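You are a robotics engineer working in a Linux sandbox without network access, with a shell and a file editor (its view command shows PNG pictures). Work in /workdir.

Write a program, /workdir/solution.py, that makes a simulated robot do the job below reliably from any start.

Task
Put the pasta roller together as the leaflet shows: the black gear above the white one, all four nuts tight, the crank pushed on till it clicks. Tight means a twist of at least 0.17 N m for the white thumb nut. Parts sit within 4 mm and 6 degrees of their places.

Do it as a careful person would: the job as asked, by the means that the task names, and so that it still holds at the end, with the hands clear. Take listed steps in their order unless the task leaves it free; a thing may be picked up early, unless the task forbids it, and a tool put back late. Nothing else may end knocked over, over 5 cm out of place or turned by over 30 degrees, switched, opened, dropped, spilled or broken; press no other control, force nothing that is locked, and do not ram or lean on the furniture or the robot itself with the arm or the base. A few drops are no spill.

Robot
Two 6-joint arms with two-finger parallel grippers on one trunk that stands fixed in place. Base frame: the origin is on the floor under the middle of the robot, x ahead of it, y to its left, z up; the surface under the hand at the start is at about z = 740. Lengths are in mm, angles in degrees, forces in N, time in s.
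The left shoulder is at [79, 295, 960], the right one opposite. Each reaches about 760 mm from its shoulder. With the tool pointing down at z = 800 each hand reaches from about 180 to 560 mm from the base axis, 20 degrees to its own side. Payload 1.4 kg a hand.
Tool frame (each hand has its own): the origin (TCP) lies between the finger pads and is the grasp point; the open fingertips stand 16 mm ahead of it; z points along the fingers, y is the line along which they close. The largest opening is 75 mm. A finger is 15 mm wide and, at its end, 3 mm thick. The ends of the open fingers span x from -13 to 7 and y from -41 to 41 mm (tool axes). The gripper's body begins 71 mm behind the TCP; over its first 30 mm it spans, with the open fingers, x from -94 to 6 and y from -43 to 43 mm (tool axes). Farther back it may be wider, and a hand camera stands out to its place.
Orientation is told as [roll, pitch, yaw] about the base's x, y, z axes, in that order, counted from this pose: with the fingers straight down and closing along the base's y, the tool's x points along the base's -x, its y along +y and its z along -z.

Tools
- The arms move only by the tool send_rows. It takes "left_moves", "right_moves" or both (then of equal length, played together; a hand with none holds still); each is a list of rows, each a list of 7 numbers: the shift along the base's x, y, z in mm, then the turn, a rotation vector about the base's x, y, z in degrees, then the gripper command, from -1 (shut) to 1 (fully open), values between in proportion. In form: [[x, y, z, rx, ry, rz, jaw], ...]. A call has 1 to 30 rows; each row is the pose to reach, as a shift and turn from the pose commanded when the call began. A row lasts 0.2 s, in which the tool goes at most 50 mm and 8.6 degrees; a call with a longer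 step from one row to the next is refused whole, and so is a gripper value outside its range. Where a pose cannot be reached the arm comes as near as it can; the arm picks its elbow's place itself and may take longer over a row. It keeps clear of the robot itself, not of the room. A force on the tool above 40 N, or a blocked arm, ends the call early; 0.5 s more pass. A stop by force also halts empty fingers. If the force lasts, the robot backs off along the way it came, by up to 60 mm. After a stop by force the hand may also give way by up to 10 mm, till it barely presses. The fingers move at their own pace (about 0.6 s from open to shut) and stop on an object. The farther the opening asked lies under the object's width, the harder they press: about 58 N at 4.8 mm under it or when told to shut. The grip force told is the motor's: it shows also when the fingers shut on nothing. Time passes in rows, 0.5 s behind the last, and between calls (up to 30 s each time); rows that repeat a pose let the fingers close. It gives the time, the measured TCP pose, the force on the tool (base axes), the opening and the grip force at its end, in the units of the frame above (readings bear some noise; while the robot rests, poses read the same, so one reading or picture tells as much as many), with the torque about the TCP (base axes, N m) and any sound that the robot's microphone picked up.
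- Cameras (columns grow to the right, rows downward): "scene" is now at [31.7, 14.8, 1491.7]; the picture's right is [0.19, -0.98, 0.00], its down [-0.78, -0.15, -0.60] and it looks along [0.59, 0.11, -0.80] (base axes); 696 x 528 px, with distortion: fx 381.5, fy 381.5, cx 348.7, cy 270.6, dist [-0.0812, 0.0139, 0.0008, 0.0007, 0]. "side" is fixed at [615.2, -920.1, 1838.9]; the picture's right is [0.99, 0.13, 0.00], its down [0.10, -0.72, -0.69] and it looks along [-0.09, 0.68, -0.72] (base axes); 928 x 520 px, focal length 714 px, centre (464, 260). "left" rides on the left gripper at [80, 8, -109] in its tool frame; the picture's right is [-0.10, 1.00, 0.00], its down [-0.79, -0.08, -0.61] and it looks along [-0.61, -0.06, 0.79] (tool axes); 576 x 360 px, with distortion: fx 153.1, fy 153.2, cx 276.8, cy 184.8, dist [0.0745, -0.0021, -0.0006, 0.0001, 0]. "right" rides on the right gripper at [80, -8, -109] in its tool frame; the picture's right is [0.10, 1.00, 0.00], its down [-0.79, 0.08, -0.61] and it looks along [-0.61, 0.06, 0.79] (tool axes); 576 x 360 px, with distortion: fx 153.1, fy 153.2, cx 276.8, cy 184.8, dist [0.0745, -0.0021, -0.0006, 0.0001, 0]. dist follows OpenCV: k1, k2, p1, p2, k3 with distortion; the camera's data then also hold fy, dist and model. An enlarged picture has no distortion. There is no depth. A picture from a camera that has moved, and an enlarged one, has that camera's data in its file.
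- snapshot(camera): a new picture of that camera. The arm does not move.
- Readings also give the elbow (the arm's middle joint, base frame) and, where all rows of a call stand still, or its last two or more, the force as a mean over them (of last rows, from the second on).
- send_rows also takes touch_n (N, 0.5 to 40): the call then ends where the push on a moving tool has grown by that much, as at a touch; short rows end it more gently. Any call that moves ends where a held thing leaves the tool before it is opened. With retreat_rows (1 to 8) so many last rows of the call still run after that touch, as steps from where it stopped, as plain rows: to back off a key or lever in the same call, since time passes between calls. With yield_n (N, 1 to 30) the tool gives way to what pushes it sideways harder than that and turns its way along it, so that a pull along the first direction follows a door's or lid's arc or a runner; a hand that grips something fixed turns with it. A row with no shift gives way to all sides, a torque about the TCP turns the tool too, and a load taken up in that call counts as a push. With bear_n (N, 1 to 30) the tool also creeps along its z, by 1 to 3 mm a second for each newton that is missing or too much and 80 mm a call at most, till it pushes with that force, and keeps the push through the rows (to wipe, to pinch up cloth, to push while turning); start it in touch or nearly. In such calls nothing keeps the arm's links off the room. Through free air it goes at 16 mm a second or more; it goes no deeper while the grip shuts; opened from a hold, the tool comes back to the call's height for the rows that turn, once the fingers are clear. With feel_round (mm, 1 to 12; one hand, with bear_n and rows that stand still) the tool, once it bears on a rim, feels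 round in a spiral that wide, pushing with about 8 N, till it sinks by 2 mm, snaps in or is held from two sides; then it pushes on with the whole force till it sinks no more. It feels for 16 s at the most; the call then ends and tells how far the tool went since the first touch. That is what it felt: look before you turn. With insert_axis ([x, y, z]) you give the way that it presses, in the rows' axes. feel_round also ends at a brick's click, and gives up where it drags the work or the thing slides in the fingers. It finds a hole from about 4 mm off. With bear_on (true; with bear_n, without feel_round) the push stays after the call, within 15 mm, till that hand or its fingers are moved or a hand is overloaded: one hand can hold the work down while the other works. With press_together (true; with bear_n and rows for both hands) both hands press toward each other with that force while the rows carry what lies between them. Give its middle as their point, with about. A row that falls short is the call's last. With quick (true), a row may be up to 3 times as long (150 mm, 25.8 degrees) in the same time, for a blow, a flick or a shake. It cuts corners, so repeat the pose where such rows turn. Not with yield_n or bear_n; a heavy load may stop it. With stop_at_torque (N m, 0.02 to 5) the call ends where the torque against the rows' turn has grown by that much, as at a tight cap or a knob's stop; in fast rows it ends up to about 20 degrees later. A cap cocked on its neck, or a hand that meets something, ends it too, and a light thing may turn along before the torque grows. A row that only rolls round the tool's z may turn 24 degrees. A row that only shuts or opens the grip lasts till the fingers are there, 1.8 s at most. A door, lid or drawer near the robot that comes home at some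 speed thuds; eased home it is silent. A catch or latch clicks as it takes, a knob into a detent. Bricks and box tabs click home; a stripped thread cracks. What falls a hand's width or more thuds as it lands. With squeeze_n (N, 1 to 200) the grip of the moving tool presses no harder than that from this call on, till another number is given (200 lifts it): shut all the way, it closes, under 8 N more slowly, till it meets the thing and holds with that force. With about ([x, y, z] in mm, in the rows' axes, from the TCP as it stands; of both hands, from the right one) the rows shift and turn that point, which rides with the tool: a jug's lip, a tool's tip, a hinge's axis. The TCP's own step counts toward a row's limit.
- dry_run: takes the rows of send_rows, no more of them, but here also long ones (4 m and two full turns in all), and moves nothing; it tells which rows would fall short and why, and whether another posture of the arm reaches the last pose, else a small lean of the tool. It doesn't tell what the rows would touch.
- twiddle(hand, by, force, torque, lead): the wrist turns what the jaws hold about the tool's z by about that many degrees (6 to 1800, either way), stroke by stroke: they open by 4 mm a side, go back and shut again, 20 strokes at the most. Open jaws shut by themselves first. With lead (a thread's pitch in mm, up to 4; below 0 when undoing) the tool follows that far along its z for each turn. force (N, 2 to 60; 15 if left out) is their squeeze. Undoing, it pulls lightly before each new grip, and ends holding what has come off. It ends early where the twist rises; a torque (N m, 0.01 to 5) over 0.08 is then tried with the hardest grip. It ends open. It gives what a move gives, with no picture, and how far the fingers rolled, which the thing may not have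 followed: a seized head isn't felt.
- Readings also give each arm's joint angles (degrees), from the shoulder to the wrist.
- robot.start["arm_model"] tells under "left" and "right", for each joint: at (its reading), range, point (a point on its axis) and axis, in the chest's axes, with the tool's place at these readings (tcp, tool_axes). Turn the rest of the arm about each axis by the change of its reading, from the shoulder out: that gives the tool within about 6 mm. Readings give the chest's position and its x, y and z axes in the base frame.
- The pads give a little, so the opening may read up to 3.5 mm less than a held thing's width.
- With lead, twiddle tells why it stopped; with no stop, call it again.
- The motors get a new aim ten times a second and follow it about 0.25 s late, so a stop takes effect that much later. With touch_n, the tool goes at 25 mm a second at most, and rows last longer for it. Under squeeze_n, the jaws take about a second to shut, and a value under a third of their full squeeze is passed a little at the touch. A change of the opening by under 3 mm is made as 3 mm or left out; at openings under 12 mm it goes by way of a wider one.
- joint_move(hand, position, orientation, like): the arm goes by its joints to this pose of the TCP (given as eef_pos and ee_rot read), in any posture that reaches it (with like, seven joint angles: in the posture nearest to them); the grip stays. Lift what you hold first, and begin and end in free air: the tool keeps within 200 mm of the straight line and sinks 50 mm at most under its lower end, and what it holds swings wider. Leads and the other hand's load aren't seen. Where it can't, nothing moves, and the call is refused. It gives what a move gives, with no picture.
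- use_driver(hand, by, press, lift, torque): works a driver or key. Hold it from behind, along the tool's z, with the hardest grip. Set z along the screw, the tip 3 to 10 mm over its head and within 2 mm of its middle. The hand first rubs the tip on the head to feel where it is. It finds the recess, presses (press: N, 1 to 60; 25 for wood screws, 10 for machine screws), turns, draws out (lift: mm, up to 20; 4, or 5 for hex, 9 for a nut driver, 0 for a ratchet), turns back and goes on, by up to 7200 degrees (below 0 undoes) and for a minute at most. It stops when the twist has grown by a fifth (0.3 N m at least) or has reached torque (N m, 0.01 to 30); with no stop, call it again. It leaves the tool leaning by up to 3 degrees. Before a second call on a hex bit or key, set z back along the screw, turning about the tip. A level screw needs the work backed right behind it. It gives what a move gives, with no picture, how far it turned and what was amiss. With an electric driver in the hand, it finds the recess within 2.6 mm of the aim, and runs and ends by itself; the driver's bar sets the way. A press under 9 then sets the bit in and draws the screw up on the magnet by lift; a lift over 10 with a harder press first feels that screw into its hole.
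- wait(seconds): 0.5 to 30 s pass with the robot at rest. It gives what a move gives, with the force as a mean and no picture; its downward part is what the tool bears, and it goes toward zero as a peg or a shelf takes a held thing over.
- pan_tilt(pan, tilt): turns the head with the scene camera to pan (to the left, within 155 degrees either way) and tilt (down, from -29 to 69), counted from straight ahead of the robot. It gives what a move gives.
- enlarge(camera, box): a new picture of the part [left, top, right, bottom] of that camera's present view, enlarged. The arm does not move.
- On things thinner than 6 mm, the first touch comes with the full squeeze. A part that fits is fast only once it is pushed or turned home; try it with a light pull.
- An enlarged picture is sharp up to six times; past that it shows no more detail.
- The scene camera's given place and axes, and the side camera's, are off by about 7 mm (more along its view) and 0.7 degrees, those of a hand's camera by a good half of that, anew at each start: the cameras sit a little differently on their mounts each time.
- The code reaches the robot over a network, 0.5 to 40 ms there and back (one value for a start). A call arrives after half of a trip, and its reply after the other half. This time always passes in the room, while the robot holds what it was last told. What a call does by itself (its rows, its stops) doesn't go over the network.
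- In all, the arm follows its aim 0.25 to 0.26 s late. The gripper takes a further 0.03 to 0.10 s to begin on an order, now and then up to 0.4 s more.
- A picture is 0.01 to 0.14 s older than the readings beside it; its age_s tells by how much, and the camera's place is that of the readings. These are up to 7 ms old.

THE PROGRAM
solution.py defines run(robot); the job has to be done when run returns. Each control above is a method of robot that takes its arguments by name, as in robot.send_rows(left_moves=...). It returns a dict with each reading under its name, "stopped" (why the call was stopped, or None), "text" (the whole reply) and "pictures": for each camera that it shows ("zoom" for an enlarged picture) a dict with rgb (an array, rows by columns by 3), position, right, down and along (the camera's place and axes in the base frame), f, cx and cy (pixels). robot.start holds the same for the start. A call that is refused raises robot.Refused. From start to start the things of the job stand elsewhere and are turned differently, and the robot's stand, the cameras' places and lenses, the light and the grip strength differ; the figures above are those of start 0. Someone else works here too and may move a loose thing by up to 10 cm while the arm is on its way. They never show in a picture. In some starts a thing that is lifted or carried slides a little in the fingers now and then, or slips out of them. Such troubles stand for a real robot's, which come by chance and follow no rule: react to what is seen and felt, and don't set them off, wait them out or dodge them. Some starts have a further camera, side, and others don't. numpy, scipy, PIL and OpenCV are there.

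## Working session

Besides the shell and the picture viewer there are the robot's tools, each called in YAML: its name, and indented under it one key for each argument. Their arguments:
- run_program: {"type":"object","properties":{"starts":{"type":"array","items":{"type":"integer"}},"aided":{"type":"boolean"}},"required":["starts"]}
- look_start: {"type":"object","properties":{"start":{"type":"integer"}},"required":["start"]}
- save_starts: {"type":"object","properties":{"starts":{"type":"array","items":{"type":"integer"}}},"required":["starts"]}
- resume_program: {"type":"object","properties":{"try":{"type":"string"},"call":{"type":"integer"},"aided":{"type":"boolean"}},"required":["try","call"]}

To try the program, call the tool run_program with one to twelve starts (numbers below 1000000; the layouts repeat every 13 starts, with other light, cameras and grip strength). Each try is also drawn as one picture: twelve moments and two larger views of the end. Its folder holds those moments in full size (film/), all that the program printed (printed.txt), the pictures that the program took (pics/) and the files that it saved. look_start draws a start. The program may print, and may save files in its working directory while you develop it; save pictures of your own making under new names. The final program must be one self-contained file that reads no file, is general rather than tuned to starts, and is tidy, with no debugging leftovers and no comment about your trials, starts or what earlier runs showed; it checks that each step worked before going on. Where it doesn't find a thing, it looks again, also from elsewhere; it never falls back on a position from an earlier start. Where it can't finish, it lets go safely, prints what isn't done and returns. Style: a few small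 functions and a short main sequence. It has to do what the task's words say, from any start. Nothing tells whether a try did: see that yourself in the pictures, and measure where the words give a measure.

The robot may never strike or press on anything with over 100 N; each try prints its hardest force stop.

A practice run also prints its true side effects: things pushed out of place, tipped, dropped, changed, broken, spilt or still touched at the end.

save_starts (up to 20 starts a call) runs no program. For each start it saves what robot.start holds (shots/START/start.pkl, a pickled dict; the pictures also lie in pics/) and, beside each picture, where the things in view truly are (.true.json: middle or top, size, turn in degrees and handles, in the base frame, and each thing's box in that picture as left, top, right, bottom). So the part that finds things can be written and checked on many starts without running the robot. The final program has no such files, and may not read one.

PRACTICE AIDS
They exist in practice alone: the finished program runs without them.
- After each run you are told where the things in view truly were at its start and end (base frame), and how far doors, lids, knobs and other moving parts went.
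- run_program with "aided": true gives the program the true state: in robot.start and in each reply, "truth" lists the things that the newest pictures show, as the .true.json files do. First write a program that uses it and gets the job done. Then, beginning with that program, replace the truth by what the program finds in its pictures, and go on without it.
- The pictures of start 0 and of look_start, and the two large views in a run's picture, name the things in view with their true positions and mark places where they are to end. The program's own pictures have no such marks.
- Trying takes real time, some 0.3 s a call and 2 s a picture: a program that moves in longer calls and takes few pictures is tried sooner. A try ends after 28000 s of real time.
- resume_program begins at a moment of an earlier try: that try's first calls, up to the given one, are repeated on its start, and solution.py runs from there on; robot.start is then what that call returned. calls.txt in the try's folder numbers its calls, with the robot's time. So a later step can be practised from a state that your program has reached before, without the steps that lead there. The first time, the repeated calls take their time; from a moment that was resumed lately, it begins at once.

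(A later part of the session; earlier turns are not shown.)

```bash
cd /workdir && cat src/h_job.py
```

```text
# ---------------------------------------------------------------- handling parts

WORK_PLACE = pose((335, 85, TABLE_Z), turn(-90 * Z))  # where both hands reach all over the frame
TRIES = 5
LOOKOUTS = [(0, -5, 120, 45, 0, 0), (0, 45, 48, 75, 0, 85), (-28, 25, 85, 62, 0, 0)]  # joint angles of the left arm
THREAD = 6  # how far a nut goes down from where its thread takes
FEET = 110  # how far the frame's feet are from its middle
# In the frame's axes: a part's place, for how many mm before it the fit is close, after how many of them the part has
# surely entered, and the axes whose z leads out of it
Seat = namedtuple("Seat", "name place depth sunk axes", defaults=[2.5, np.eye(3)])
SEATS = [Seat("tray", (0, 0, 13.6), 4.3),
         *[Seat("feed table", (0, y, 13.6), 8.5) for y in (60, -60)],
         *[Seat("block", (x, 0, 46.1), 69) for x in (-80, 80)], Seat("white roller", (0, 0, 73.1), 22),
         *[Seat("block", (x, 0, 80.1), 35) for x in (-80, 80)], Seat("black roller", (0, 0, 107.1), 22),
         *[Seat("bridge", (x, 0, 115), 22) for x in (-80, 80)],
         *[Seat("nut", (x, y, 131), 6) for x in (-80, 80) for y in (25, -25)],
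         Seat("crank", (94.5, 0, 105.9), 15, 6, turn(90 * Y))]


class Berth:
    """A part on its way into a seat. Offsets are in the seat's axes, counted from its mouth."""

    def __init__(self, frame, seat, move):
        self.frame, self.seat, (self.part, self.arm, self.grip) = frame, seat, move[:3]
        self.trim, self.lean, self.drag = 0 * Z, 0 * Z, 1.0
        self.goal = Body(None, inverse(frame.pose) @ move.goal, frame)

    def outward(self, offset):
        return self.frame.pose[:3, :3] @ self.seat.axes @ offset

    def gap(self):
        return (self.part.pose - self.goal.pose)[:3, 3] @ self.outward(np.eye(3)) - self.seat.depth * Z

    def part_at(self, offset):
        at = self.goal.pose
        return pose(at[:3, 3] + self.outward(offset + self.seat.depth * Z), turn(self.outward(self.lean)) @ at[:3, :3])

    def tool_at(self, offset):
        return self.part_at(offset + self.trim) @ inverse(self.part.local)

    def go(self, *offsets, pace, push=0 * Z):
        self.arm.glide(*map(self.tool_at, offsets), pace=pace, push=self.outward(push))

    def hover(self, offset):
        """Brings the part before the seat, and learns by how much the arm has to aim beside it."""
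        for _ in range(3):
            self.go(offset + 5 * Z, offset, pace=6)
            miss = (offset - self.gap()) * (X + Y)
            self.trim = np.clip(self.trim + 0.6 * miss, -4, 4)
            if length(miss) < 1.8:
                return

    def slide_in(self, attempt):
        """Sets the part on the rim of its seat and slides it across; tells whether it has dropped in."""
        if self.gap()[2] > 3 or length(self.gap()[:2]) > 3.5:
            self.hover(5 * Z)
            self.go(-3 * Z, pace=4)
        for sweep in range(5):
            aside, height = self.gap() * (X + Y), self.gap()[2]
            if height < -self.seat.sunk or sweep == 4 or length(aside) > 6:
                return height < -self.seat.sunk and length(aside) < 5
            across = unit(0.35 * attempt * spokes(Z, 4)[sweep] - aside)
            self.go(aside + (length(aside) + 1.5) * across + (min(height, 0) - 2) * Z, pace=1.5, push=self.drag * across - 4 * Z)
            self.drag = np.clip(self.drag + 0.15 * (1.5 - self.gap() @ across), 0, 5)

    def toe_in(self, attempt):
        """Sets a flat part on the rim of its seat, dips a corner in, slides that into the seat's corner and levels
        the part; tells whether it has dropped in."""
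        corner = (X + Y) * SIGNS[attempt % 2]
        self.go(7 * Z - 5 * corner, pace=6)
        self.go(-3 * Z - 5 * corner, pace=4, push=-2 * Z)
        rim, self.lean = self.gap()[2], np.cross(Z, corner) * [4, 2.5, 0]
        self.go(-3 * Z - 5 * corner, pace=8, push=-2 * Z)
        self.go(-3 * Z + 3 * corner, pace=2.5, push=2.5 * corner - 2 * Z)
        self.lean = 0 * Z
        self.go(-7 * Z + 2 * corner, pace=8, push=1.5 * corner - 2 * Z)
        dropped = rim - self.gap()[2] > self.seat.depth - 1.1
        if dropped:
            self.part.local = inverse(self.arm.tool.pose) @ self.goal.pose
        return dropped

    def press(self, rocking):
        """Pushes the part down its seat, rocking it with so many N."""
        home = -self.seat.depth * Z
        if rocking:
            pushes = [self.outward(rocking * (0.6 * spoke - Z)) for spoke in spokes(Z, 12)]
            self.arm.play(self.arm.joints_at(np.array([self.tool_at(home + 2 * spoke) for spoke in spokes(Z, 12)])), np.array(pushes))
        self.go(home, pace=12, push=-4 * Z)

    def is_home(self):
        """Whether the part is so far in that it will settle in its place."""
        return self.gap()[2] + self.seat.depth < 1.5 + self.seat.depth / 9 and length(self.gap()[:2]) < 3.5

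    def snap_on(self):
        """Pushes the part on, harder and harder, till it is heard to click."""
        arm = self.arm
        for force in (10, 14, 17, 20, 23):
            if "snap" in arm.heard:
                break
            with suppress(Setback):
                arm.play([arm.joints_at(self.tool_at(self.gap() * Z - 2 * Z))] * 2, self.outward(-force * Z))
        if "snap" not in arm.heard:
            raise Setback(f"the {self.part.name} does not click")


def post_gaps(at):
    """The ways that the frame's two near posts still have to go."""
    posts = [middle for middle, _, _ in KINDS["frame"].pinches]
    return (apply(WORK_PLACE, posts) - apply(at, posts)) * (X + Y)


def towed(frame, post, mats):
    """The poses that the frame takes by itself while one post is drawn, till it is there or something is in the way."""
    way = [frame.pose]
    while len(way) < 80:
        at, gaps = way[-1], post_gaps(way[-1])
        pull, lever = gaps[post] - 0.3 * gaps[1 - post], at[:3, :3] @ KINDS["frame"].pinches[post][0]
        spin = np.degrees(np.cross(lever, 3 * unit(pull))[2] / FEET ** 2)
        after = Body(frame.shape, pose(at[:3, 3] + 3 * unit(pull), turn(spin * Z) @ at[:3, :3]))
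        if length(pull) < 3 or turn_of(at @ inverse(WORK_PLACE))[2] * np.sign(spin) > 30 \
                or clearance([after], mats) < min(clearance([frame], mats) - 1, 3):
            break
        way.append(after.pose)
    return way[1:]


def next_tow(arms, frame, things):
    """The move by one post that brings the frame nearest to the work place, and the frame's way."""
    mats = [thing for thing in things if thing.name == "mat"]
    ways = [towed(frame, post, mats) for post in (0, 1)]
    tows = [(post, way[:count]) for post, way in enumerate(ways) for count in range(len(way), 2, -8)]
    for post, way in sorted(tows, key=lambda tow: np.square(post_gaps(tow[1][-1])).sum()):
        if move := best_move(arms, frame, grips(frame, [KINDS["frame"].pinches[post]]), way[-1:], things):
            return move, way
    raise Setback("no way to draw the frame nearer")


class Job:
    def __init__(self, robot):
        self.arms = [Arm(robot, "left", 1), Arm(robot, "right", -1)]
        for arm in self.arms:
            arm.prepare()
        self.bench = Bench(robot)
        self.robot, self.things = robot, self.bench.things
        self.frame = self.handled = self.origin = self.berth = None

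    def get_bearings(self):
        """Finds the things, and lets each hand see its side of the bench."""
        self.bench.survey()
        self.frame, = self.bench.all("frame")
        if self.frame.pose[1, 0] > 0:
            self.frame.local = self.frame.local @ turned(180 * Z)
        for arm in self.arms[::-1]:
            self.use(arm)
            mat = min(self.bench.all("mat"), key=lambda thing: length(thing.middle - arm.shoulder[:3, 3]))
            x, y, _ = mat.middle - arm.shoulder[:3, 3]
            for posture in LOOKOUTS:
                arm.travel(arm.mirrored(posture) + np.eye(6)[0] * np.degrees(np.arctan2(y, x)), self.things)
                self.look(arm, mat)

    def look(self, arm, thing, points=None, slack=2):
        """Measures where the hand is beside a thing, and how a part sits in the hand."""
        view = arm.see(thing.vertices if points is None else points)
        near = [other for other in self.things if other not in (thing, arm.held) and length(other.middle - thing.middle) < 200]
        loose = {thing: self.bench.leeway(thing, slack, 50 * slack / length(thing.shape.half))}
        if slack > 2:
            Fit([view], [thing], loose, near + arm.bodies()[:3]).seek()
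        arm.locate(view, [thing, *near], loose)
        return view

    def use(self, arm):
        """Takes the other hand out of the way."""
        for other in self.arms:
            if other is not arm and np.abs(other.q - other.rest).max() > 5:
                other.travel(other.rest, self.things)

    def take(self, move):
        """Shuts a hand on a part."""
        part, arm, grip = move[:3]
        self.handled = part
        self.use(arm)
        hovers = (grip.tool @ pose(-back * Z) for back in range(25, 200, 5))
        hover = next(at for at in hovers if clearance(hand_bodies(Body(None, part.pose @ at), grip.width - 4), [part]) > 15)
        arm.jaw = opening(grip.width, True)
        arm.travel(arm.joints_at(part.pose @ hover), self.things)
        self.look(arm, part)
        arm.descend(part.pose @ hover @ pose(8 * Z), part.pose @ grip.tool)
        arm.grip(0)
        if not max(grip.width - 4.5, 1) < arm.width < grip.width + 5:
            raise Setback(f"the fingers missed the {part.name}")
        arm.held, arm.heard, self.origin = part, "", part.pose
        part.put_on(arm.tool)
        part.local[1, 3] += (inverse(grip.tool) - part.local)[1] @ grip.tool[:, 3]

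    def let_go(self, arm):
        arm.relax()
        part, width, arm.held = arm.held, arm.width, None
        part.put_on(None)
        arm.jaw = opening(width + 1, False)
        arm.send([arm.read])
        aways = (arm.tool.pose @ pose(-back * Z) for back in range(15, 200, 5))
        arm.glide(next(at for at in aways if clearance(hand_bodies(Body(None, at), width - 4), [part]) > 8), pace=25)

    def fetch_frame(self, near_enough=18):
        """Draws the frame to the work place, by one post after the other."""
        frame, pull = self.frame, 17
        for _ in range(10):
            if length(post_gaps(frame.pose)).max() < near_enough:
                return
            move, way = next_tow(self.arms, frame, self.things)
            self.take(move)
            arm, post = move.arm, inverse(frame.local)
            ahead = unit((way[-1] @ post - arm.tool.pose)[:3, 3])
            with suppress(Setback):
                arm.follow(arm.joints_at(np.array(way) @ post), pace=15, push=pull * ahead + 4 * Z)
            self.let_go(arm)
            frame.local = lain(frame, TABLE_Z)
            arm.take_up()
            self.look(arm, frame, slack=10)
            pull = np.clip(pull + ((way[-1] - frame.pose) @ post)[:3, 3] @ ahead / 12, 8, 19)
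        raise Setback("the frame does not come nearer")

    def put(self, arm, goal):
        """Sets the held part down."""
        part = arm.held
        tool = goal @ inverse(part.local)
        arm.travel(arm.joints_at(pose(14 * Z) @ tool), self.things)
        arm.glide(pose(-1.5 * Z) @ tool, pace=5, push=-2 * Z)
        self.let_go(arm)
        part.local = lain(part, apply(goal, part.shape.vertices)[:, 2].min())
        self.look(arm, part, slack=4)

    def rake(self, part):
        """Draws a part nearer with the fingertips."""
        arm = min(self.arms, key=lambda arm: length(part.middle - arm.shoulder[:3, 3]))
        self.handled = part
        self.use(arm)
        tool, outward = rake_pose(arm, part)
        arm.jaw = min(0.55 * np.ptp(part.vertices @ tool[:3, 1]), 75)
        arm.travel(arm.joints_at(pose(25 * Z - 10 * outward) @ tool), self.things)
        self.look(arm, part)
        tool, outward = rake_pose(arm, part)
        pull = rake_pull(arm, part, outward, self.things)
        arm.descend(pose(18 * Z) @ tool, tool)
        arm.glide(pose(pull - 12 * outward - 2 * Z) @ tool, pose(pull + 18 * Z) @ tool, pace=15)
        part.local = pose(pull) @ part.local
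        self.look(arm, part, slack=10)

    def search_seat(self, berth):
        """Looks whether a lost part lies in or on its seat."""
        view = self.view_seat(berth)
        poses = [berth.part_at(offset) for offset in (-berth.seat.depth * Z, 0 * Z, *8 * spokes(Z, 4))]
        sightings = [self.inspect(berth, view, at) for at in poses]
        for score, seen in sorted(sightings, key=lambda sighting: -sighting[0]):
            if score > 0.55 and not looks_red(view, seen, [self.frame]):
                self.things.append(seen)
                return

    def search(self, seat):
        """Looks for a missing part with the hands' cameras: at its seat, and around the frame."""
        if self.berth and self.berth.seat is seat:
            self.search_seat(self.berth)
        for arm in self.arms:
            if seat.name in self.bench.missing():
                self.use(arm)
                arm.travel(arm.mirrored(LOOKOUTS[1]), self.things)
                self.look(arm, self.frame)
                places = apply(self.frame.pose, [(0, 130, 4), (-130 * arm.side, 100, 4), (-130 * arm.side, -20, 4)])
                self.bench.find(seat.name, [Area(arm.see(around(place, 70)), place, 80) for place in places], 0.55, True)

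    def choose(self, seat):
        """The way to bring a loose part to its seat. A part that lies awkwardly is first put handy."""
        if seat.name in self.bench.missing():
            self.search(seat)
        parts = sorted((part for part in self.bench.all(seat.name) if not part.carrier), key=lambda part: part.middle[0])
        if not parts:
            raise Setback(f"no {seat.name} to be seen")
        goals = [self.frame.pose @ pose(seat.place) @ turned(twin) for twin in KINDS[seat.name].twins]
        entry = self.frame.pose[:3, :3] @ seat.axes @ (seat.depth * Z)
        for _ in range(5):
            if move := direct_move(self.arms, parts[0], goals, self.things, entry):
                return move
            moves = (handier_move(self.arms, part, goals, self.things, entry) or righting_move(self.arms, part, self.things)
                     for part in parts if clearance([part], parts[:1]) < 20)
            if move := next(filter(None, moves), None):
                self.take(move)
                self.put(move.arm, move.goal)
            else:
                self.rake(parts[0])
        raise Setback(f"no way to take the {seat.name}")

    def watch(self, berth):
        """Measures where the hand is before a seat, and where the part is as long as it shows well."""
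        mouth = apply(berth.part_at(0 * Z), berth.part.shape.middle)
        view = self.look(berth.arm, self.frame, np.vstack([apply(berth.part.pose if berth.arm.held else berth.goal.pose, berth.part.shape.vertices), mouth + 45 * spokes(Z, 8)]), 1)
        if berth.arm.held and berth.gap()[2] > -8 and berth.part.name != "tray":
            berth.arm.measure_hold(view, self.things)
        return view

    def insert(self, berth):
        enter = berth.toe_in if berth.part.name == "tray" else berth.slide_in
        for attempt in range(6):
            self.watch(berth)
            if enter(attempt):
                for rocking in (0, 6):
                    berth.press(rocking)
                    if not berth.is_home():
                        self.watch(berth)
                    if berth.is_home():
                        return
            if berth.gap()[2] < -berth.seat.sunk:
                berth.go(berth.gap() * (X + Y) + 10 * Z, pace=12)
        raise Setback(f"the {berth.part.name} does not go in")

    def mount(self, seat):
        self.fetch_frame(40)
        move = self.choose(seat)
        berth = self.berth = Berth(self.frame, seat, move)
        self.take(move)
        if seat.name == "tray":  # the frame will hide it
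            move.arm.glide(pose(20 * Z) @ move.arm.tool.pose, pace=12)
            move.arm.measure_hold(move.arm.see(move.part.vertices), self.things)
        berth.arm.travel(berth.arm.joints_at(berth.tool_at(14 * Z)), self.things)
        self.insert(berth)
        if seat.name == "crank":
            berth.snap_on()
        self.let_go(berth.arm)
        if seat.name != "crank" and not self.confirm(berth):
            berth.part.put_on(None)
            raise Setback(f"the {seat.name} does not sit in its place")

    def view_seat(self, berth):
        """Looks at a seat with the empty hand, from so far aside that the posts do not hide it."""
        aside = self.frame.pose[:3, :3] @ (-0.7 * berth.seat.depth * np.sign(berth.seat.place[0]), 0, 32)
        self.use(berth.arm)
        berth.arm.travel(berth.arm.joints_at(pose(aside) @ berth.part_at(0 * Z) @ berth.grip.tool), self.things)
        return self.watch(berth)

    def inspect(self, berth, view, at):
        """Fits the free part to a view, beginning at this pose; gives how well it shows, and where."""
        part = Body(berth.part.shape, at, name=berth.part.name)
        others = [thing for thing in self.things if thing is not berth.part] + berth.arm.bodies()[:3]
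        return Fit([view], [part], {part: leeway([2, 2, 3, 3, 3, 3])}, others).seek().score(), part

    def confirm(self, berth, lower=0):
        """Looks whether a part that was let go sits in its seat."""
        berth.part.carrier, berth.part.local = self.frame, pose(-lower * Z) @ berth.goal.local
        view = self.view_seat(berth)
        score, seen = self.inspect(berth, view, berth.part.pose)
        aside = length(np.cross(unit(seen.middle - view.camera.pose[:3, 3]), seen.middle - berth.part.middle))
        log('CONFIRM', seen.name, '%.2f' % score, int(10 * aside), difference(berth.part.pose, seen.pose), looks_red(view, seen, [self.frame]))
        return score > 0.4 and aside < 3.5

    def tighten(self, berth):
        """Screws a nut down, stroke by stroke, till it takes the twist."""
        arm = berth.arm
        circle = np.array([pose(berth.seat.place + 14.5 * Z, turn(-spin * Z) @ DOWN) @ pose(-X) for spin in range(0, 360, 10)])
        first = np.abs(arm.joints_at(self.frame.pose @ circle)[:, 5] - 109).argmin()
        stroke = np.roll(circle, -first, axis=0)[:22]
        self.use(arm)
        arm.jaw = 35
        arm.travel(arm.joints_at(self.frame.pose @ pose(32 * Z) @ stroke[0]), self.things)
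        self.watch(berth)
        arm.descend(self.frame.pose @ pose(22 * Z) @ stroke[0], self.frame.pose @ stroke[0])
        if not any(arm.twist(self.frame.pose @ stroke) for _ in range(18)):
            raise Setback("the nut does not get tight")
        arm.glide(pose(25 * Z) @ arm.tool.pose, pace=25, squeeze_n=200)
        if not self.confirm(berth, THREAD):
            raise Setback("the nut is not down")

    def assemble(self, seat):
        self.persist(self.mount, seat)
        if seat.name == "nut":
            self.persist(self.tighten, self.berth)

    def clear_hand(self, arm):
        """Puts back what a hand holds, and takes it out of the way."""
        part = arm.held
        arm.note(self.robot.wait(seconds=0.5))
        arm.take_up()
        if part is self.frame:
            self.let_go(arm)
        elif part and arm.width > 1.5:
            if self.berth and self.berth.part is part and length(self.berth.gap()) < 30:
                self.berth.go(10 * Z, pace=12)
            self.put(arm, self.origin)
        elif part:
            arm.held = None
            part.put_on(None)
        elif arm.jaw == 0:
            arm.grip(arm.width + 10)
        arm.travel(arm.rest, self.things)

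    def persist(self, step, *arguments):
        """Does a step; after a setback it clears the hands, looks over the bench and tries again."""
        for attempt in range(TRIES):
            try:
                if attempt:
                    for arm in self.arms:
                        self.clear_hand(arm)
                    self.bench.review(self.handled)
                return step(*arguments)
            except (Setback, self.robot.Refused):
                if attempt == TRIES - 1:
                    raise

    def withdraw(self):
        for arm in self.arms:
            for _ in range(TRIES):
                with suppress(Setback, self.robot.Refused):
                    self.clear_hand(arm)
                    break


def run(robot):
    job, to_fit = Job(robot), list(SEATS)
    try:
        job.persist(job.get_bearings)
        job.persist(job.fetch_frame)
        while to_fit:
            job.assemble(to_fit[0])
            del to_fit[0]
    except (Setback, robot.Refused) as setback:
        print(f"Not finished: {setback}. Still to fit: {', '.join(seat.name for seat in to_fit)}.")
    job.withdraw()
```

```bash
cd /workdir && cat src/zdev.py build.py ed.py t_tr.py t_survey.py sm lg
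```

```text
# ================================================================ dev harness
import pickle as _pk, json as _js, os as _os, time as _tm, traceback as _tb, re as _re
np.set_printoptions(precision=2, suppress=True, linewidth=220)
_F = open('log.txt', 'w'); _S = dict(calls=0, t=0, n=0, truth=None)
_os.makedirs('v', exist_ok=True)
def log(*a): print('%d %.0fs' % (_S['calls'], _S['t']), *a, file=_F, flush=True)
class _Robot:
    def __init__(s, r): s._r = r; s.start = r.start; s.Refused = r.Refused
    def __getattr__(s, n):
        f = getattr(s._r, n)
        def g(**k):
            try: r = f(**k)
            except s._r.Refused as e:
                log('REFUSED', n, str(e)[:300]); raise
            _S['calls'] += 1; _S['t'] = r.get('time_s', _S['t'])
            if k.get('camera') == 'scene': _pk.dump(list(r['pictures'].values())[0], open('v/scene%04d.pic' % _S['calls'], 'wb'))
            if r.get('truth'): _S['truth'] = r['truth']
            extra = [l for l in r['text'].split('\n') if l.strip() and not _re.match(r'(left|right)(_| joints allow)|time_s|chest|head pan|stops so far', l)]
            if extra and n not in ('enlarge', 'snapshot'): log('TEXT', n, ' | '.join(extra)[:400])
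            return r
        return g
_SH = [k.shape for k in KINDS.values()] + FINGERS + [PALM, MOTOR, CAMERA_MOUNT] + [b.shape for b in FURNITURE]
class _P(_pk.Pickler):
    def persistent_id(s, o):
        if isinstance(o, _Robot): return 'robot'
        if isinstance(o, Shape) and o in _SH: return _SH.index(o)
        if isinstance(o, type) and globals().get(o.__name__) is o and o.__name__ in ('Job', 'Arm', 'Bench', 'Body', 'View', 'Grip', 'Move', 'Shape', 'Berth', 'Seat'): return o.__name__
def _load(path, robot):
    class U(_pk.Unpickler):
        def persistent_load(s, i): return robot if i == 'robot' else _SH[i] if isinstance(i, int) else globals()[i]
    return U(open(path, 'rb')).load()
def _wrap(cls, name):
    def deco(f):
        old = getattr(cls, name) if cls else globals()[name]
        new = lambda *a, **k: f(old, *a, **k)
        setattr(cls, name, new) if cls else globals().__setitem__(name, new)
    return deco
def _draw(fit):
    v = fit.views[0]
    if not hasattr(v, '_im'):
        _S['n'] += 1; v._n = _S['calls']; v._im = v.image.astype(np.uint8)
    for o in fit.outlines:
        for p, k in zip(o.pixels(), o.match(1.0)[1]):
            cv2.circle(v._im, tuple(np.round(p * 16).astype(int)), 6, (0, 255, 0) if k > 0.4 else (255, 0, 255), -1, cv2.LINE_AA, 4)
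    cv2.imwrite('v/%d.jpg' % v._n, v._im[..., ::-1])
@_wrap(Fit, 'seek')
def _(old, s, *a):
    cam = s.views[0].camera.name
    if cam != 'scene' and _CFG.get('fits'):
        _P(open('v/%d_%s.pkl' % (_S['calls'], s.seen[0].name.split(' ')[-1]), 'wb')).dump((s.views, s.seen, s.others, s.loose, s.stiffness))
    t = _tm.process_time(); r = old(s, *a)
    if cam != 'scene':
        _draw(s); log('  fit', cam, s.seen[0].name, 'f%.0f score %.2f/%.2f' % (s.views[0].f, s.score(s.seen[0]), s.score()), *[difference(p, b.local) for p, b in zip(s.priors, s.loose)], 'cpu %.1f' % (_tm.process_time() - t))
    return r
@_wrap(Arm, 'play')
def _(old, s, stops, *a, **k):
    q0 = s.q; r = old(s, stops, *a, **k); T = s.tool_at(stops[-1])
    log('  go', s.name[0], len(stops), T[:3, 3].round(0), 'err', (s.tool.pose - T)[:3, 3].round(1), 'dq', s.q - stops[-1], 'sd', s.sides.round(0), 'w', s.width, 'F', np.round(s.reply[s.name + '_contact_force']), 'M', s.reply[s.name + '_moment'][2])
    _MOV.append((s.name, q0, np.array(stops), s.q, s.sides, s.aim, s.held and s.held.name, k.get('push', a[0] if a else None), s.read, np.r_[s.reply[s.name + '_contact_force'], s.reply[s.name + '_moment']]))
    return r
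@_wrap(Job, 'tighten')
def _(old, s, b):
    if 'nuts' not in _CFG or [x.place for x in SEATS].index(b.seat.place) % 4 == _S['start'] % 4: old(s, b)
@_wrap(Bench, 'candidate')
def _(old, s, *a):
    r = old(s, *a); r[1].sc = r[0]; return r
def park(job):
    job.withdraw()
    job.robot.wait(seconds=2); job.bench.area(job.frame.middle, 150)
@_wrap(Arm, 'grip')
def _(old, s, w, **k):
    old(s, w, **k); log('  grip', s.name[0], round(w, 1), s.width, s.reply[s.name + '_finger_force'])
@_wrap(Job, 'take')
def _(old, s, m):
    part = m.part
    log(' plan', part.name, part.middle.round(0), m and (m.arm.name, m.grip.width, m.grip.tool[:3, 3], m.grip.tool[:3, 2], 'q', m.arm.joints_at(part.pose @ m.grip.tool).round(), 'to', m.goal[:3, 3].round(0), m.arm.joints_at(m.goal @ m.grip.tool).round()), 'cost %.0f' % m.cost, 'cpu %.0f' % _tm.process_time())
    old(s, m)
@_wrap(Bench, 'find')
def _(old, s, name, *a, **k):
    r = old(s, name, *a, **k); log(' found', name, *[np.r_[b.middle, turn_of(b.pose), 100 * b.sc].round(0) for b in r]); return r
@_wrap(Setback, '__init__')
def _(old, s, *a):
    log('SETBACK', *a); Exception.__init__(s, *a)
_MOV = []
def steps(job):
    return [partial(job.persist, job.get_bearings), partial(job.persist, job.fetch_frame), *[partial(job.assemble, seat) for seat in SEATS], partial(park, job)]
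def run(robot):
    global _CFG
    _CFG = _js.loads(_CONFIG); robot = _Robot(robot); first = 0
    start = _re.search(r'start(\d+)', _os.getcwd()).group(1)
    _S['start'] = int(start)
    if 'from' in _CFG:
        run_no, first = _CFG['from'].get(start) if isinstance(_CFG['from'], dict) else _CFG['from']
        job, _S['calls'] = _load('/workdir/runs/%03d_start%s/ck%d.pkl' % (run_no, start, first), robot)
    else:
        job = Job(robot)
    try:
        for k in _CFG.get('steps', {}).get(start) or range(first, min(len(steps(job)), _CFG.get('to', 99))):
            log('STEP', k)
            try:
                globals()[k](job) if isinstance(k, str) else steps(job)[k]()
            except Setback:
                if not _CFG.get('skip'): raise
                for a in job.arms: job.clear_hand(a)
            if not isinstance(k, str):
                _P(open('ck%d.pkl' % (k + 1), 'wb')).dump((job, _S['calls'])); log('CK', k + 1)
    except Exception:
        log(_tb.format_exc()); print(_tb.format_exc()[-300:])
    finally:
        _pk.dump(_MOV, open('mov.pkl', 'wb'))
@_wrap(Job, 'insert')
def _(old, s, b):
    _S['b'] = b; old(s, b)
def _gap(s, w='GAP'):
    b = _S.get('b')
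    if b and (s is None or s.held is b.part):
        log('    ' + w, b.gap() + (w != 'GAP') * b.seat.depth * Z, turn_of(b.part.pose @ inverse(b.goal.pose)) @ b.outward(np.eye(3)))
@_wrap(Arm, 'play')
def _(old, s, *a, **k):
    old(s, *a, **k); _gap(s)
@_wrap(Job, 'look')
def _(old, s, arm, *a, **k):
    r = old(s, arm, *a, **k); _gap(arm); return r
import sys,glob,os
src=''.join(open(f).read() for f in sorted(glob.glob('/workdir/src/[a-y]_*.py')))
if len(sys.argv)>1:
    src+='\n_CONFIG=%r\n'%sys.argv[1]+open('/workdir/src/zdev.py').read()
    if os.path.exists('/workdir/src/zexp.py'): src+=open('/workdir/src/zexp.py').read()
compile(src,'s','exec'); open('/workdir/solution.py','w').write(src); print(src.count('\n'),'lines')
def sub(f,*pairs):
    p='/workdir/src/'+f; s=open(p).read()
    for a,b in zip(pairs[::2],pairs[1::2]):
        assert s.count(a)==1,(f,s.count(a),a)
        s=s.replace(a,b)
    open(p,'w').write(s)
def fn(f,name,new):
    """replace a def (function or method) by name"""
    import re
    p='/workdir/src/'+f; s=open(p).read()
    m=list(re.finditer(r'^( *)def '+name+r'\(',s,re.M)); assert len(m)==1,(name,len(m)); m=m[0]
    n=len(m.group(1)); e=re.compile(r'\n\n+ {0,%d}\S'%n).search(s,m.end()); end=e.start() if e else len(s.rstrip('\n'))
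    open(p,'w').write(s[:m.start()]+new.strip('\n')+s[end:] if new else s[:m.start()].rstrip('\n')+s[end:])
from ck import *
def shape(r):
    s = Shape(2)
    spk=spokes(Z, 12) @ turn(15 * Z)
    rim = [[np.sign(p) * (49.85, 17.8, 0) + radius * p + z * Z for radius,z in ((2.7,20),(5.35,20),(5.35,r),(5.35-.29*r,.29*r),(5.35-r,0),(2.7,3),(5.35-r,r))] for p in spk]
    for before, after in zip(rim, rim[1:] + rim[:1]):
        s.hull(before+after)
        for k in (0,1): s.line(before[k],after[k])
        s.line(before[6],after[6],r)
    s.hull(list(product((-50, 50), (-18, 18), (0, 3))))
    return s.finish()
P=sorted(glob.glob('runs/0[12][089]_*/v/*_tray.pkl'))
R={}
SH={r:shape(r) for r in (0,2,4)}
for p in P:
    f=fitof(p); f.views[0].__dict__.pop('edge_maps',0); f.seek(); t=f.seen[0]
    if f.score(t)<0.5: continue
    for r,s in SH.items():
        o=Outline(f.views[0],Body(s,t.pose),[x for x in f.others if x is not t]); o.search(8); g,w=o.match(2.5); low=o.points[:,2]<8
        if low.sum()>10:
            out=np.sign(((o.origins-o.origins.mean(0))*o.normals).sum(1))
            R.setdefault((r,t.carrier is None),[]).append((np.average((g*out)[low],weights=w[low]+1e-9)/f.views[0].scale(t.middle),w[low].mean(),low.mean()))
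for k,v in R.items(): print(k,len(v),np.mean(v,0),np.std(v,0))
"""python t_survey.py k n: offline survey on saved pictures of all starts (share k of n)"""
from ck import *
class Fake:
    def __init__(s,d):
        if d.startswith('runs/008'): s.P=[e['pic'] for e in pickle.load(open(d+'/log.pkl','rb')) if e['kind']=='pic']
        elif glob.glob(d+'/v/*.pic'): s.P=[pickle.load(open(p,'rb')) for p in sorted(glob.glob(d+'/v/*.pic'))[:5]]
        else:
            f=sorted(glob.glob(d+'/pics/0[01]?_scene.png'))[-1]; k=int(f.split('/')[-1][:3])
            s.P=[pic(f[:-4])]+[pic(d+'/pics/%03d_zoom'%(k+i)) for i in range(1,5) if os.path.exists(d+'/pics/%03d_zoom.png'%(k+i))]
        s.more=-4
    def pan_tilt(s,**k): pass
    def snapshot(s,camera): return {'pictures':{'scene':s.P[0]}}
    def enlarge(s,camera,box):
        W=s.P[0]; s.more+=1
        if s.more>0: raise Setback('more')
        def bx(p): k=W['f']/p['f']; h,w=p['rgb'].shape[:2]; return np.array([-p['cx'],-p['cy'],w-p['cx'],h-p['cy']])*k+[W['cx'],W['cy']]*2
        return {'pictures':{'zoom':min(s.P[1:5],key=lambda p:length(bx(p)-box))}}
D={}
for d in sorted(glob.glob('runs/008_*')+glob.glob('runs/01[3-9]_*')+glob.glob('runs/0[2-9]?_*')):
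    if d.startswith('runs/008') or len(glob.glob(d+'/pics/0[01]?_scene.png'))>1: D[int(d.split('start')[1])]=d
old=Bench.candidate; S={}
def cand(self,view,body,*a):
    r=old(self,view,body,*a); S.setdefault(body.name,[]).append((*r,view)); return r
Bench.candidate=cand
if __name__=='__main__':
  for n in (sorted(D)[int(sys.argv[1])::int(sys.argv[2])] if sys.argv[1]!='s' else map(int,sys.argv[2:])):
    S.clear(); t=time.process_time(); b=Bench(Fake(D[n])); T=start_truth(n)
    with suppress(Setback): b.survey()
    out=[]
    for k,c in S.items():
        F=b.all(k); near=lambda x,f:length(x.middle-f.middle)<25 and ('roller' not in k or x.pose[1,0]<0)
        bad=[s for s,x,v in c if not any(near(x,f) for f in F)]
        rank=max((min([v2 for _,_,v2 in c[:i]].count(v) for i,(s,x,v) in enumerate(c) if length(x.middle-f.middle)<2.5) for f in F),default=-1)
        if k=='mat': out.append('M%s'%[int(100*(max(s for s,x,v in c if x is f)-max([s for s,x,v in c if length(x.middle-f.middle)<200 and (not near(x,f) or abs(x.pose[0,0])<.9)],default=0))) for f in F])
        wrong=any(min(length(f.middle-t.middle) for t in T if t.name==k)>25 for f in F if k not in('mat','crank'))
        out.append('%s %d/%d#%d%s'%(k[:3],100*min([s for s,x,v in c if x in F],default=0),100*max(bad,default=0),rank,' WRONG'*wrong))
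    print(n,'%.0fs'%(time.process_time()-t),*b.missing(),'|',' '.join(out))
#!/bin/bash
# sm run [starts]: summary of setbacks
r=$(printf %03d $1); shift
for d in ${@:-$(ls -d runs/${r}_* | sed 's/.*start//' | sort -n)}; do echo "== $d"; grep -E "STEP|SETBACK|TWIST|heard|REFUSED|Error" runs/${r}_start$d/log.txt | sed -e 's/ TEXT [a-z_]* / /' -e 's/| stops so far.*//' -e 's/; the commanded.*//' | awk '/STEP/{s=$4; t=$1; next} {printf "[%s@%s] %s\n", s, t, substr($0,1,110)}'; done
#!/bin/bash
# lg run start from to [grep -v pattern]
f=runs/$(printf %03d $1)_start$2/log.txt
awk -v a=$3 -v b=$4 '$1+0>=a && $1+0<=b' $f | sed -e 's/array//g' -e 's/ sd \[[^]]*\]//' -e 's/ cpu [0-9.]*//' -e 's/  */ /g' -e 's/\[ /[/g' -e 's/\. / /g' -e 's/\.\]/]/g' -e 's/[(),]//g' -e 's/ \]/]/g' | grep -v -E "${5:-zzzz}" | sed -E "s/ dq \[[^]]*\]/${DQ:-}/" | cut -c1-${W:-170}
```

```bash
cd /workdir && ./lg 20 25 580 600; echo; ./lg 20 26 700 740; grep -h TWIST runs/020_start*/log.txt | head -80
```

```text
580 1121s go r 4 [373 10 914] err [4.6 -2.4 -1.4] w 29.7 F [-1 0 -1] M -0.03
581 1124s go r 11 [368 18 930] err [2.1 -2.5 -4.6] w 29.7 F [-2 -4 -1] M 0.02
583 1125s fit right frame f394 score 0.77/0.71 [-0.22 -0.33 -0.39 0.21 -0.11 0.01] [0.23 -0.12 -0 -0 -0 0.01]
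583 1125s fit right nut f394 score 0.73/0.73 [-0.39 0.57 1.08 -0.26 1 -0.21]
583 1125s CONFIRM nut 0.73 1 [-0.39 0.57 1.08 -0.26 1 -0.21] False
584 1129s go r 14 [367 14 917] err [0.9 -2.6 -7.2] w 34.8 F [-3 -5 -1] M -0.07
586 1130s fit right frame f397 score 0.80/0.67 [-0.53 0.49 0.47 0.07 0.08 -0.1] [-0.11 0.46 0 -0 -0 -0.12]
587 1132s go r 7 [368 14 885] err [0.4 -2.7 -4.4] w 34.8 F [-0 0 1] M -0.01
588 1134s go r 8 [368 16 889] err [1.2 -3.1 -6.2] w 34.8 F [-0 -0 1] M -0.01
589 1136s go r 8 [367 17 891] err [2.4 -3 -2.2] w 34.8 F [-1 -1 0] M 0.0
590 1138s go r 3 [368 14 885] err [1.3 -1.3 -0.6] w 34.8 F [1 1 0] M 0.02
591 1139s grip r 0 23.0 43.8
592 1142s go r 12 [369 13 886] err [0.2 0.7 -2] w 23.0 F [3 4 3] M 0.07
593 1143s grip r 35 34.8 0.0
594 1146s go r 12 [368 14 885] err [-7.9 24.1 -1.4] w 34.8 F [-2 4 1] M -0.11
595 1148s grip r 0 0.0 43.9
595 1148s SETBACK the fingers missed the nut
598 1151s go l 6 [221 461 1010] err [0.4 -0.3 -1.2] w 34.6 F [2 2 1] M 0.01

700 1354s go r 9 [310 8 898] err [-1.9 -1.9 2] w 22.8 F [-2 -2 8] M 0.05
700 1354s GAP [-0.01 -1.01 -0.04] [-0.22 -0.38 1.73]
701 1356s go r 10 [311 7 898] err [-1.1 -1.7 2] w 22.8 F [-1 -0 8] M 0.05
701 1356s GAP [1.19 0.63 -0.1] [-0.13 -0.32 1.63]
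702 1358s go r 9 [309 8 898] err [-0.6 -1.8 2.2] w 22.8 F [2 -2 8] M 0.07
702 1358s GAP [-0.16 -1.2 0.07] [-0.43 -0.03 1.6]
703 1361s go r 9 [311 7 898] err [-0.9 -1.7 1.8] w 22.8 F [0 2 10] M 0.05
703 1361s GAP [1.25 0.83 -0.2] [-0.09 -0.18 1.74]
705 1362s fit right frame f381 score 0.80/0.71 [0.42 0.29 -0.87 -0.16 0.13 -0.06] [-0.02 0.57 -0 0 -0 -0.11]
705 1362s GAP [1.3 -0.21 0.64] [-0.28 -0.12 1.92]
705 1362s fit right nut f381 score 0.75/0.75 [0.11 -0.3 -0.7 0.46 0.02 0.01]
705 1362s fit right nut f381 score 0.76/0.76 [0.14 -0.51 -0.97 0.42 -0 0.01]
706 1365s go r 11 [310 8 899] err [-1.5 -1.7 2.1] w 22.8 F [1 0 5] M 0.03
706 1365s GAP [-0.52 -1.24 -0.03] [-0.07 -0.09 1.76]
707 1368s go r 10 [311 6 899] err [-0.9 -0.8 1.9] w 22.8 F [-5 -2 5] M 0.06
707 1368s GAP [0.61 0.94 -0.2] [0.17 -0.43 1.89]
708 1370s go r 11 [309 8 899] err [-1.7 -0.4 2.1] w 22.8 F [2 0 9] M 0.05
708 1370s GAP [-1.5 -2.42 -0.15] [-0.28 -0.2 1.74]
709 1373s go r 10 [311 6 899] err [-1 -0.6 1.9] w 22.8 F [0 4 8] M 0.03
709 1373s GAP [0.95 0.61 -0.28] [0.43 -0.01 1.8]
711 1374s fit right frame f384 score 0.77/0.70 [-0.01 0.11 -0.2 -0.06 0.02 0.02] [0.11 0.08 -0 0 -0 0.05]
711 1374s GAP [0.82 0.49 -0.1] [0.38 0.03 1.74]
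711 1374s fit right nut f384 score 0.72/0.72 [-0.17 -0.14 0.07 -0.48 0.54 -0.01]
711 1374s fit right nut f384 score 0.73/0.73 [-0.17 -0.18 0.03 -0.5 0.5 -0.01]
712 1377s go r 11 [308 6 899] err [-1.5 0.6 2.1] w 22.8 F [1 -1 7] M 0.07
712 1377s GAP [-1.07 -2.91 -0.04] [0.11 -0.21 1.87]
713 1380s go r 10 [311 6 899] err [-1.2 -0.9 2] w 22.8 F [-5 -2 6] M 0.03
713 1380s GAP [0.55 0.53 -0.15] [-0.09 -0.24 1.77]
714 1382s go r 10 [310 8 899] err [-1.4 -1.1 2.2] w 22.8 F [3 0 9] M 0.06
714 1382s GAP [-1.16 -1.65 0.04] [-0.35 0.09 1.73]
715 1385s go r 10 [311 5 899] err [-0.2 0 1.7] w 22.8 F [1 3 5] M 0.04
715 1385s GAP [0.94 0.77 -0.31] [0.1 -0.12 1.67]
717 1386s fit right frame f381 score 0.79/0.71 [-0.02 0.06 -0.28 -0.03 -0.01 -0] [0.08 0.03 -0 0 -0 -0]
717 1386s GAP [0.89 0.81 -0.03] [0.09 -0.08 1.68]
717 1386s fit right nut f381 score 0.74/0.74 [-0.17 -0.05 -0.05 -0.07 0.46 -0.01]
717 1386s fit right nut f381 score 0.73/0.73 [-0.15 -0.06 -0.06 -0.08 0.43 -0.01]
718 1389s go r 10 [308 5 899] err [-0.4 0.8 2.2] w 22.8 F [2 2 6] M 0.07
718 1389s GAP [-0.32 -1.94 0.1] [0.11 -0.03 1.8]
719 1392s go r 10 [312 7 899] err [-1.1 -0.8 2.1] w 22.8 F [-5 -3 4] M 0.06
719 1392s GAP [0.25 0.69 0.02] [0.07 -0.31 1.89]
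720 1394s go r 10 [310 8 899] err [-1.7 -0.6 2.1] w 22.8 F [3 1 10] M 0.02
720 1394s GAP [-1.82 -1.91 0.04] [-0.31 -0.17 1.93]
721 1397s go r 11 [310 5 899] err [0.5 0.1 1.7] w 22.8 F [2 4 7] M -0.01
721 1397s GAP [1.1 0.98 -0.33] [0.62 0.16 1.69]
723 1398s fit right frame f384 score 0.79/0.71 [-0.03 0.02 -0.11 -0.01 0.08 -0.01] [0.04 -0 -0 0 0 -0.04]
723 1398s GAP [1.15 1.02 -0.13] [0.54 0.13 1.74]
723 1398s fit right nut f384 score 0.71/0.71 [-0.23 0.19 0.44 -0.23 0.54 -0.02]
723 1398s fit right nut f384 score 0.71/0.71 [-0.19 0.21 0.46 -0.25 0.48 -0.02]
724 1401s go r 11 [308 5 899] err [-0.4 0.2 2.2] w 22.8 F [-2 -2 6] M 0.04
724 1401s GAP [0.36 -2.2 0.17] [0.31 0.08 1.56]
725 1404s go r 9 [312 7 899] err [-1.5 -1.3 2.3] w 22.8 F [-5 -4 4] M 0.01
725 1404s GAP [0.76 0.32 0.2] [0.12 -0.44 1.64]
726 1406s go r 10 [310 8 899] err [-2 -0.7 2.2] w 22.8 F [-2 -3 6] M 0.01
726 1406s GAP [-1.48 -1.87 0.14] [-0.24 -0.19 1.87]
727 1409s go r 10 [310 4 899] err [1.1 -0.1 2.1] w 22.8 F [0 4 5] M -0.02
727 1409s GAP [1.77 0.96 0.04] [0.58 -0.02 1.54]
729 1410s fit right frame f381 score 0.80/0.71 [-0.03 0.04 -0.31 -0.01 -0.08 0] [0.06 0.01 -0 -0 -0 0.01]
729 1410s GAP [1.68 0.92 0.3] [0.57 -0.02 1.54]
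729 1410s fit right nut f381 score 0.72/0.72 [0.13 -0.13 -0.35 0.16 -0.02 0.01]
729 1410s fit right nut f381 score 0.72/0.72 [0.15 -0.24 -0.5 0.11 -0.05 0.01]
730 1413s go r 9 [308 4 899] err [-0 1.2 2.1] w 22.8 F [2 2 4] M 0.02
730 1413s GAP [0.35 -1.73 -0.02] [0.38 0.36 1.67]
731 1415s go r 10 [312 6 899] err [-1.2 -1.4 1.7] w 22.8 F [-4 -3 5] M 0.06
731 1415s GAP [0.86 0.55 -0.4] [-0.03 -0.28 1.76]
732 1418s go r 10 [310 8 899] err [-1.7 -1.3 2.4] w 22.8 F [1 -0 8] M 0.04
732 1418s GAP [-0.98 -1.58 -0.03] [-0.43 -0.17 1.84]
733 1420s go r 10 [308 4 899] err [2 -0.3 1.8] w 22.8 F [2 3 6] M 0.01
733 1420s GAP [2.05 0.49 -0.31] [0.74 0.21 1.75]
733 1420s SETBACK the nut does not go in
736 1424s go l 6 [209 472 1010] err [-1.2 -0.2 -0.4] w 34.8 F [-3 -1 -2] M 0.01
739 1427s go r 5 [310 6 911] err [0.1 -1.2 -1.5] w 22.8 F [-4 -3 -2] M 0.03
739 1427s GAP [0.73 0.43 8.34] [0.08 -0.23 0.15]
398 772s TWIST 6 -0.15 4.5 4.1 22.4
399 773s TWIST 12 0.12 2.8 -1.2 22.4
400 774s TWIST 18 0.16 -2.5 -6.5 22.4
401 775s TWIST 24 0.18 -7.5 -11.8 22.4
408 783s TWIST 6 -0.18 94.6 94.6 22.4
409 783s TWIST 12 0.59 93.4 88.1 22.4
409 783s TWIST 18 0.59 93.4 88.1 22.4
409 783s TWIST 24 0.59 93.4 88.1 22.4
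499 961s TWIST 6 0.02 -49.9 -49.8 0.0
500 961s TWIST 12 0.03 -55.4 -55.8 0.0
501 962s TWIST 18 0.02 -60.7 -61.4 0.0
502 963s TWIST 24 0.07 -66.5 -67.0 0.0
509 971s TWIST 6 -0.16 105.9 105.8 22.4
510 972s TWIST 12 0.59 103.9 99.3 22.0
510 972s TWIST 18 0.59 103.9 99.3 22.0
510 972s TWIST 24 0.59 103.9 99.3 22.0
587 1113s TWIST 6 -0.23 12.3 12.1 22.4
588 1114s TWIST 12 0.48 11.3 6.5 22.4
588 1114s TWIST 18 0.48 11.3 6.5 22.4
588 1114s TWIST 24 0.48 11.3 6.5 22.4
661 1251s TWIST 6 -0.21 12.1 11.9 22.4
662 1252s TWIST 12 0.45 11.1 6.3 22.4
662 1252s TWIST 18 0.45 11.1 6.3 22.4
662 1252s TWIST 24 0.45 11.1 6.3 22.4
459 893s TWIST 6 -0.28 19.1 19.0 22.1
460 894s TWIST 12 0.35 18.1 13.4 22.1
461 895s TWIST 18 0.65 14.5 8.1 22.4
461 895s TWIST 24 0.65 14.5 8.1 22.4
552 1071s TWIST 6 -0.26 2.0 1.9 22.4
553 1072s TWIST 12 0.39 0.8 -3.6 22.4
554 1073s TWIST 18 0.62 -2.6 -8.7 22.7
554 1073s TWIST 24 0.62 -2.6 -8.7 22.7
649 1251s TWIST 6 -0.16 28.5 28.4 22.1
650 1252s TWIST 12 0.44 27.3 22.6 22.4
650 1252s TWIST 18 0.44 27.3 22.6 22.4
650 1252s TWIST 24 0.44 27.3 22.6 22.4
727 1404s TWIST 6 -0.23 15.9 15.7 22.4
728 1404s TWIST 12 0.38 15.1 10.1 22.4
729 1405s TWIST 18 0.75 11.3 4.7 22.4
729 1405s TWIST 24 0.75 11.3 4.7 22.4
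510 991s TWIST 6 -0.15 11.3 11.3 22.2
511 992s TWIST 12 0.39 9.8 5.6 22.2
512 992s TWIST 18 0.48 5.2 0.3 22.5
512 992s TWIST 24 0.48 5.2 0.3 22.5
598 1158s TWIST 6 -0.12 6.4 6.3 22.5
599 1158s TWIST 12 0.34 4.8 0.8 22.5
600 1159s TWIST 18 0.42 0.1 -4.4 22.8
600 1159s TWIST 24 0.42 0.1 -4.4 22.8
679 1312s TWIST 6 -0.16 26.7 26.7 22.5
680 1313s TWIST 12 0.34 24.7 20.8 22.5
681 1314s TWIST 18 0.45 20.3 15.3 22.5
681 1314s TWIST 24 0.45 20.3 15.3 22.5
825 1590s TWIST 6 -0.2 14.4 14.3 22.5
826 1591s TWIST 12 0.53 13.7 8.6 22.5
826 1591s TWIST 18 0.53 13.7 8.6 22.5
826 1591s TWIST 24 0.53 13.7 8.6 22.5
531 1029s TWIST 6 -0.17 25.5 25.5 22.1
532 1030s TWIST 12 0.39 24.3 19.8 22.4
533 1030s TWIST 18 0.7 20.4 14.5 22.4
533 1030s TWIST 24 0.7 20.4 14.5 22.4
621 1205s TWIST 6 -0.21 8.3 8.2 22.4
622 1206s TWIST 12 0.45 7.5 2.7 22.4
622 1206s TWIST 18 0.45 7.5 2.7 22.4
622 1206s TWIST 24 0.45 7.5 2.7 22.4
712 1375s TWIST 6 -0.14 -28.5 -28.6 22.7
713 1376s TWIST 12 0.49 -30.0 -34.5 22.7
713 1376s TWIST 18 0.49 -30.0 -34.5 22.7
713 1376s TWIST 24 0.49 -30.0 -34.5 22.7
787 1519s TWIST 6 -0.1 19.9 19.2 22.4
788 1520s TWIST 12 0.1 17.4 14.0 22.4
789 1521s TWIST 18 0.16 12.3 8.6 22.4
790 1522s TWIST 24 0.22 6.6 3.2 22.4
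797 1529s TWIST 6 -0.19 108.2 108.2 22.7
798 1530s TWIST 12 0.67 106.6 101.6 22.7
798 1530s TWIST 18 0.67 106.6 101.6 22.7
798 1530s TWIST 24 0.67 106.6 101.6 22.7
```

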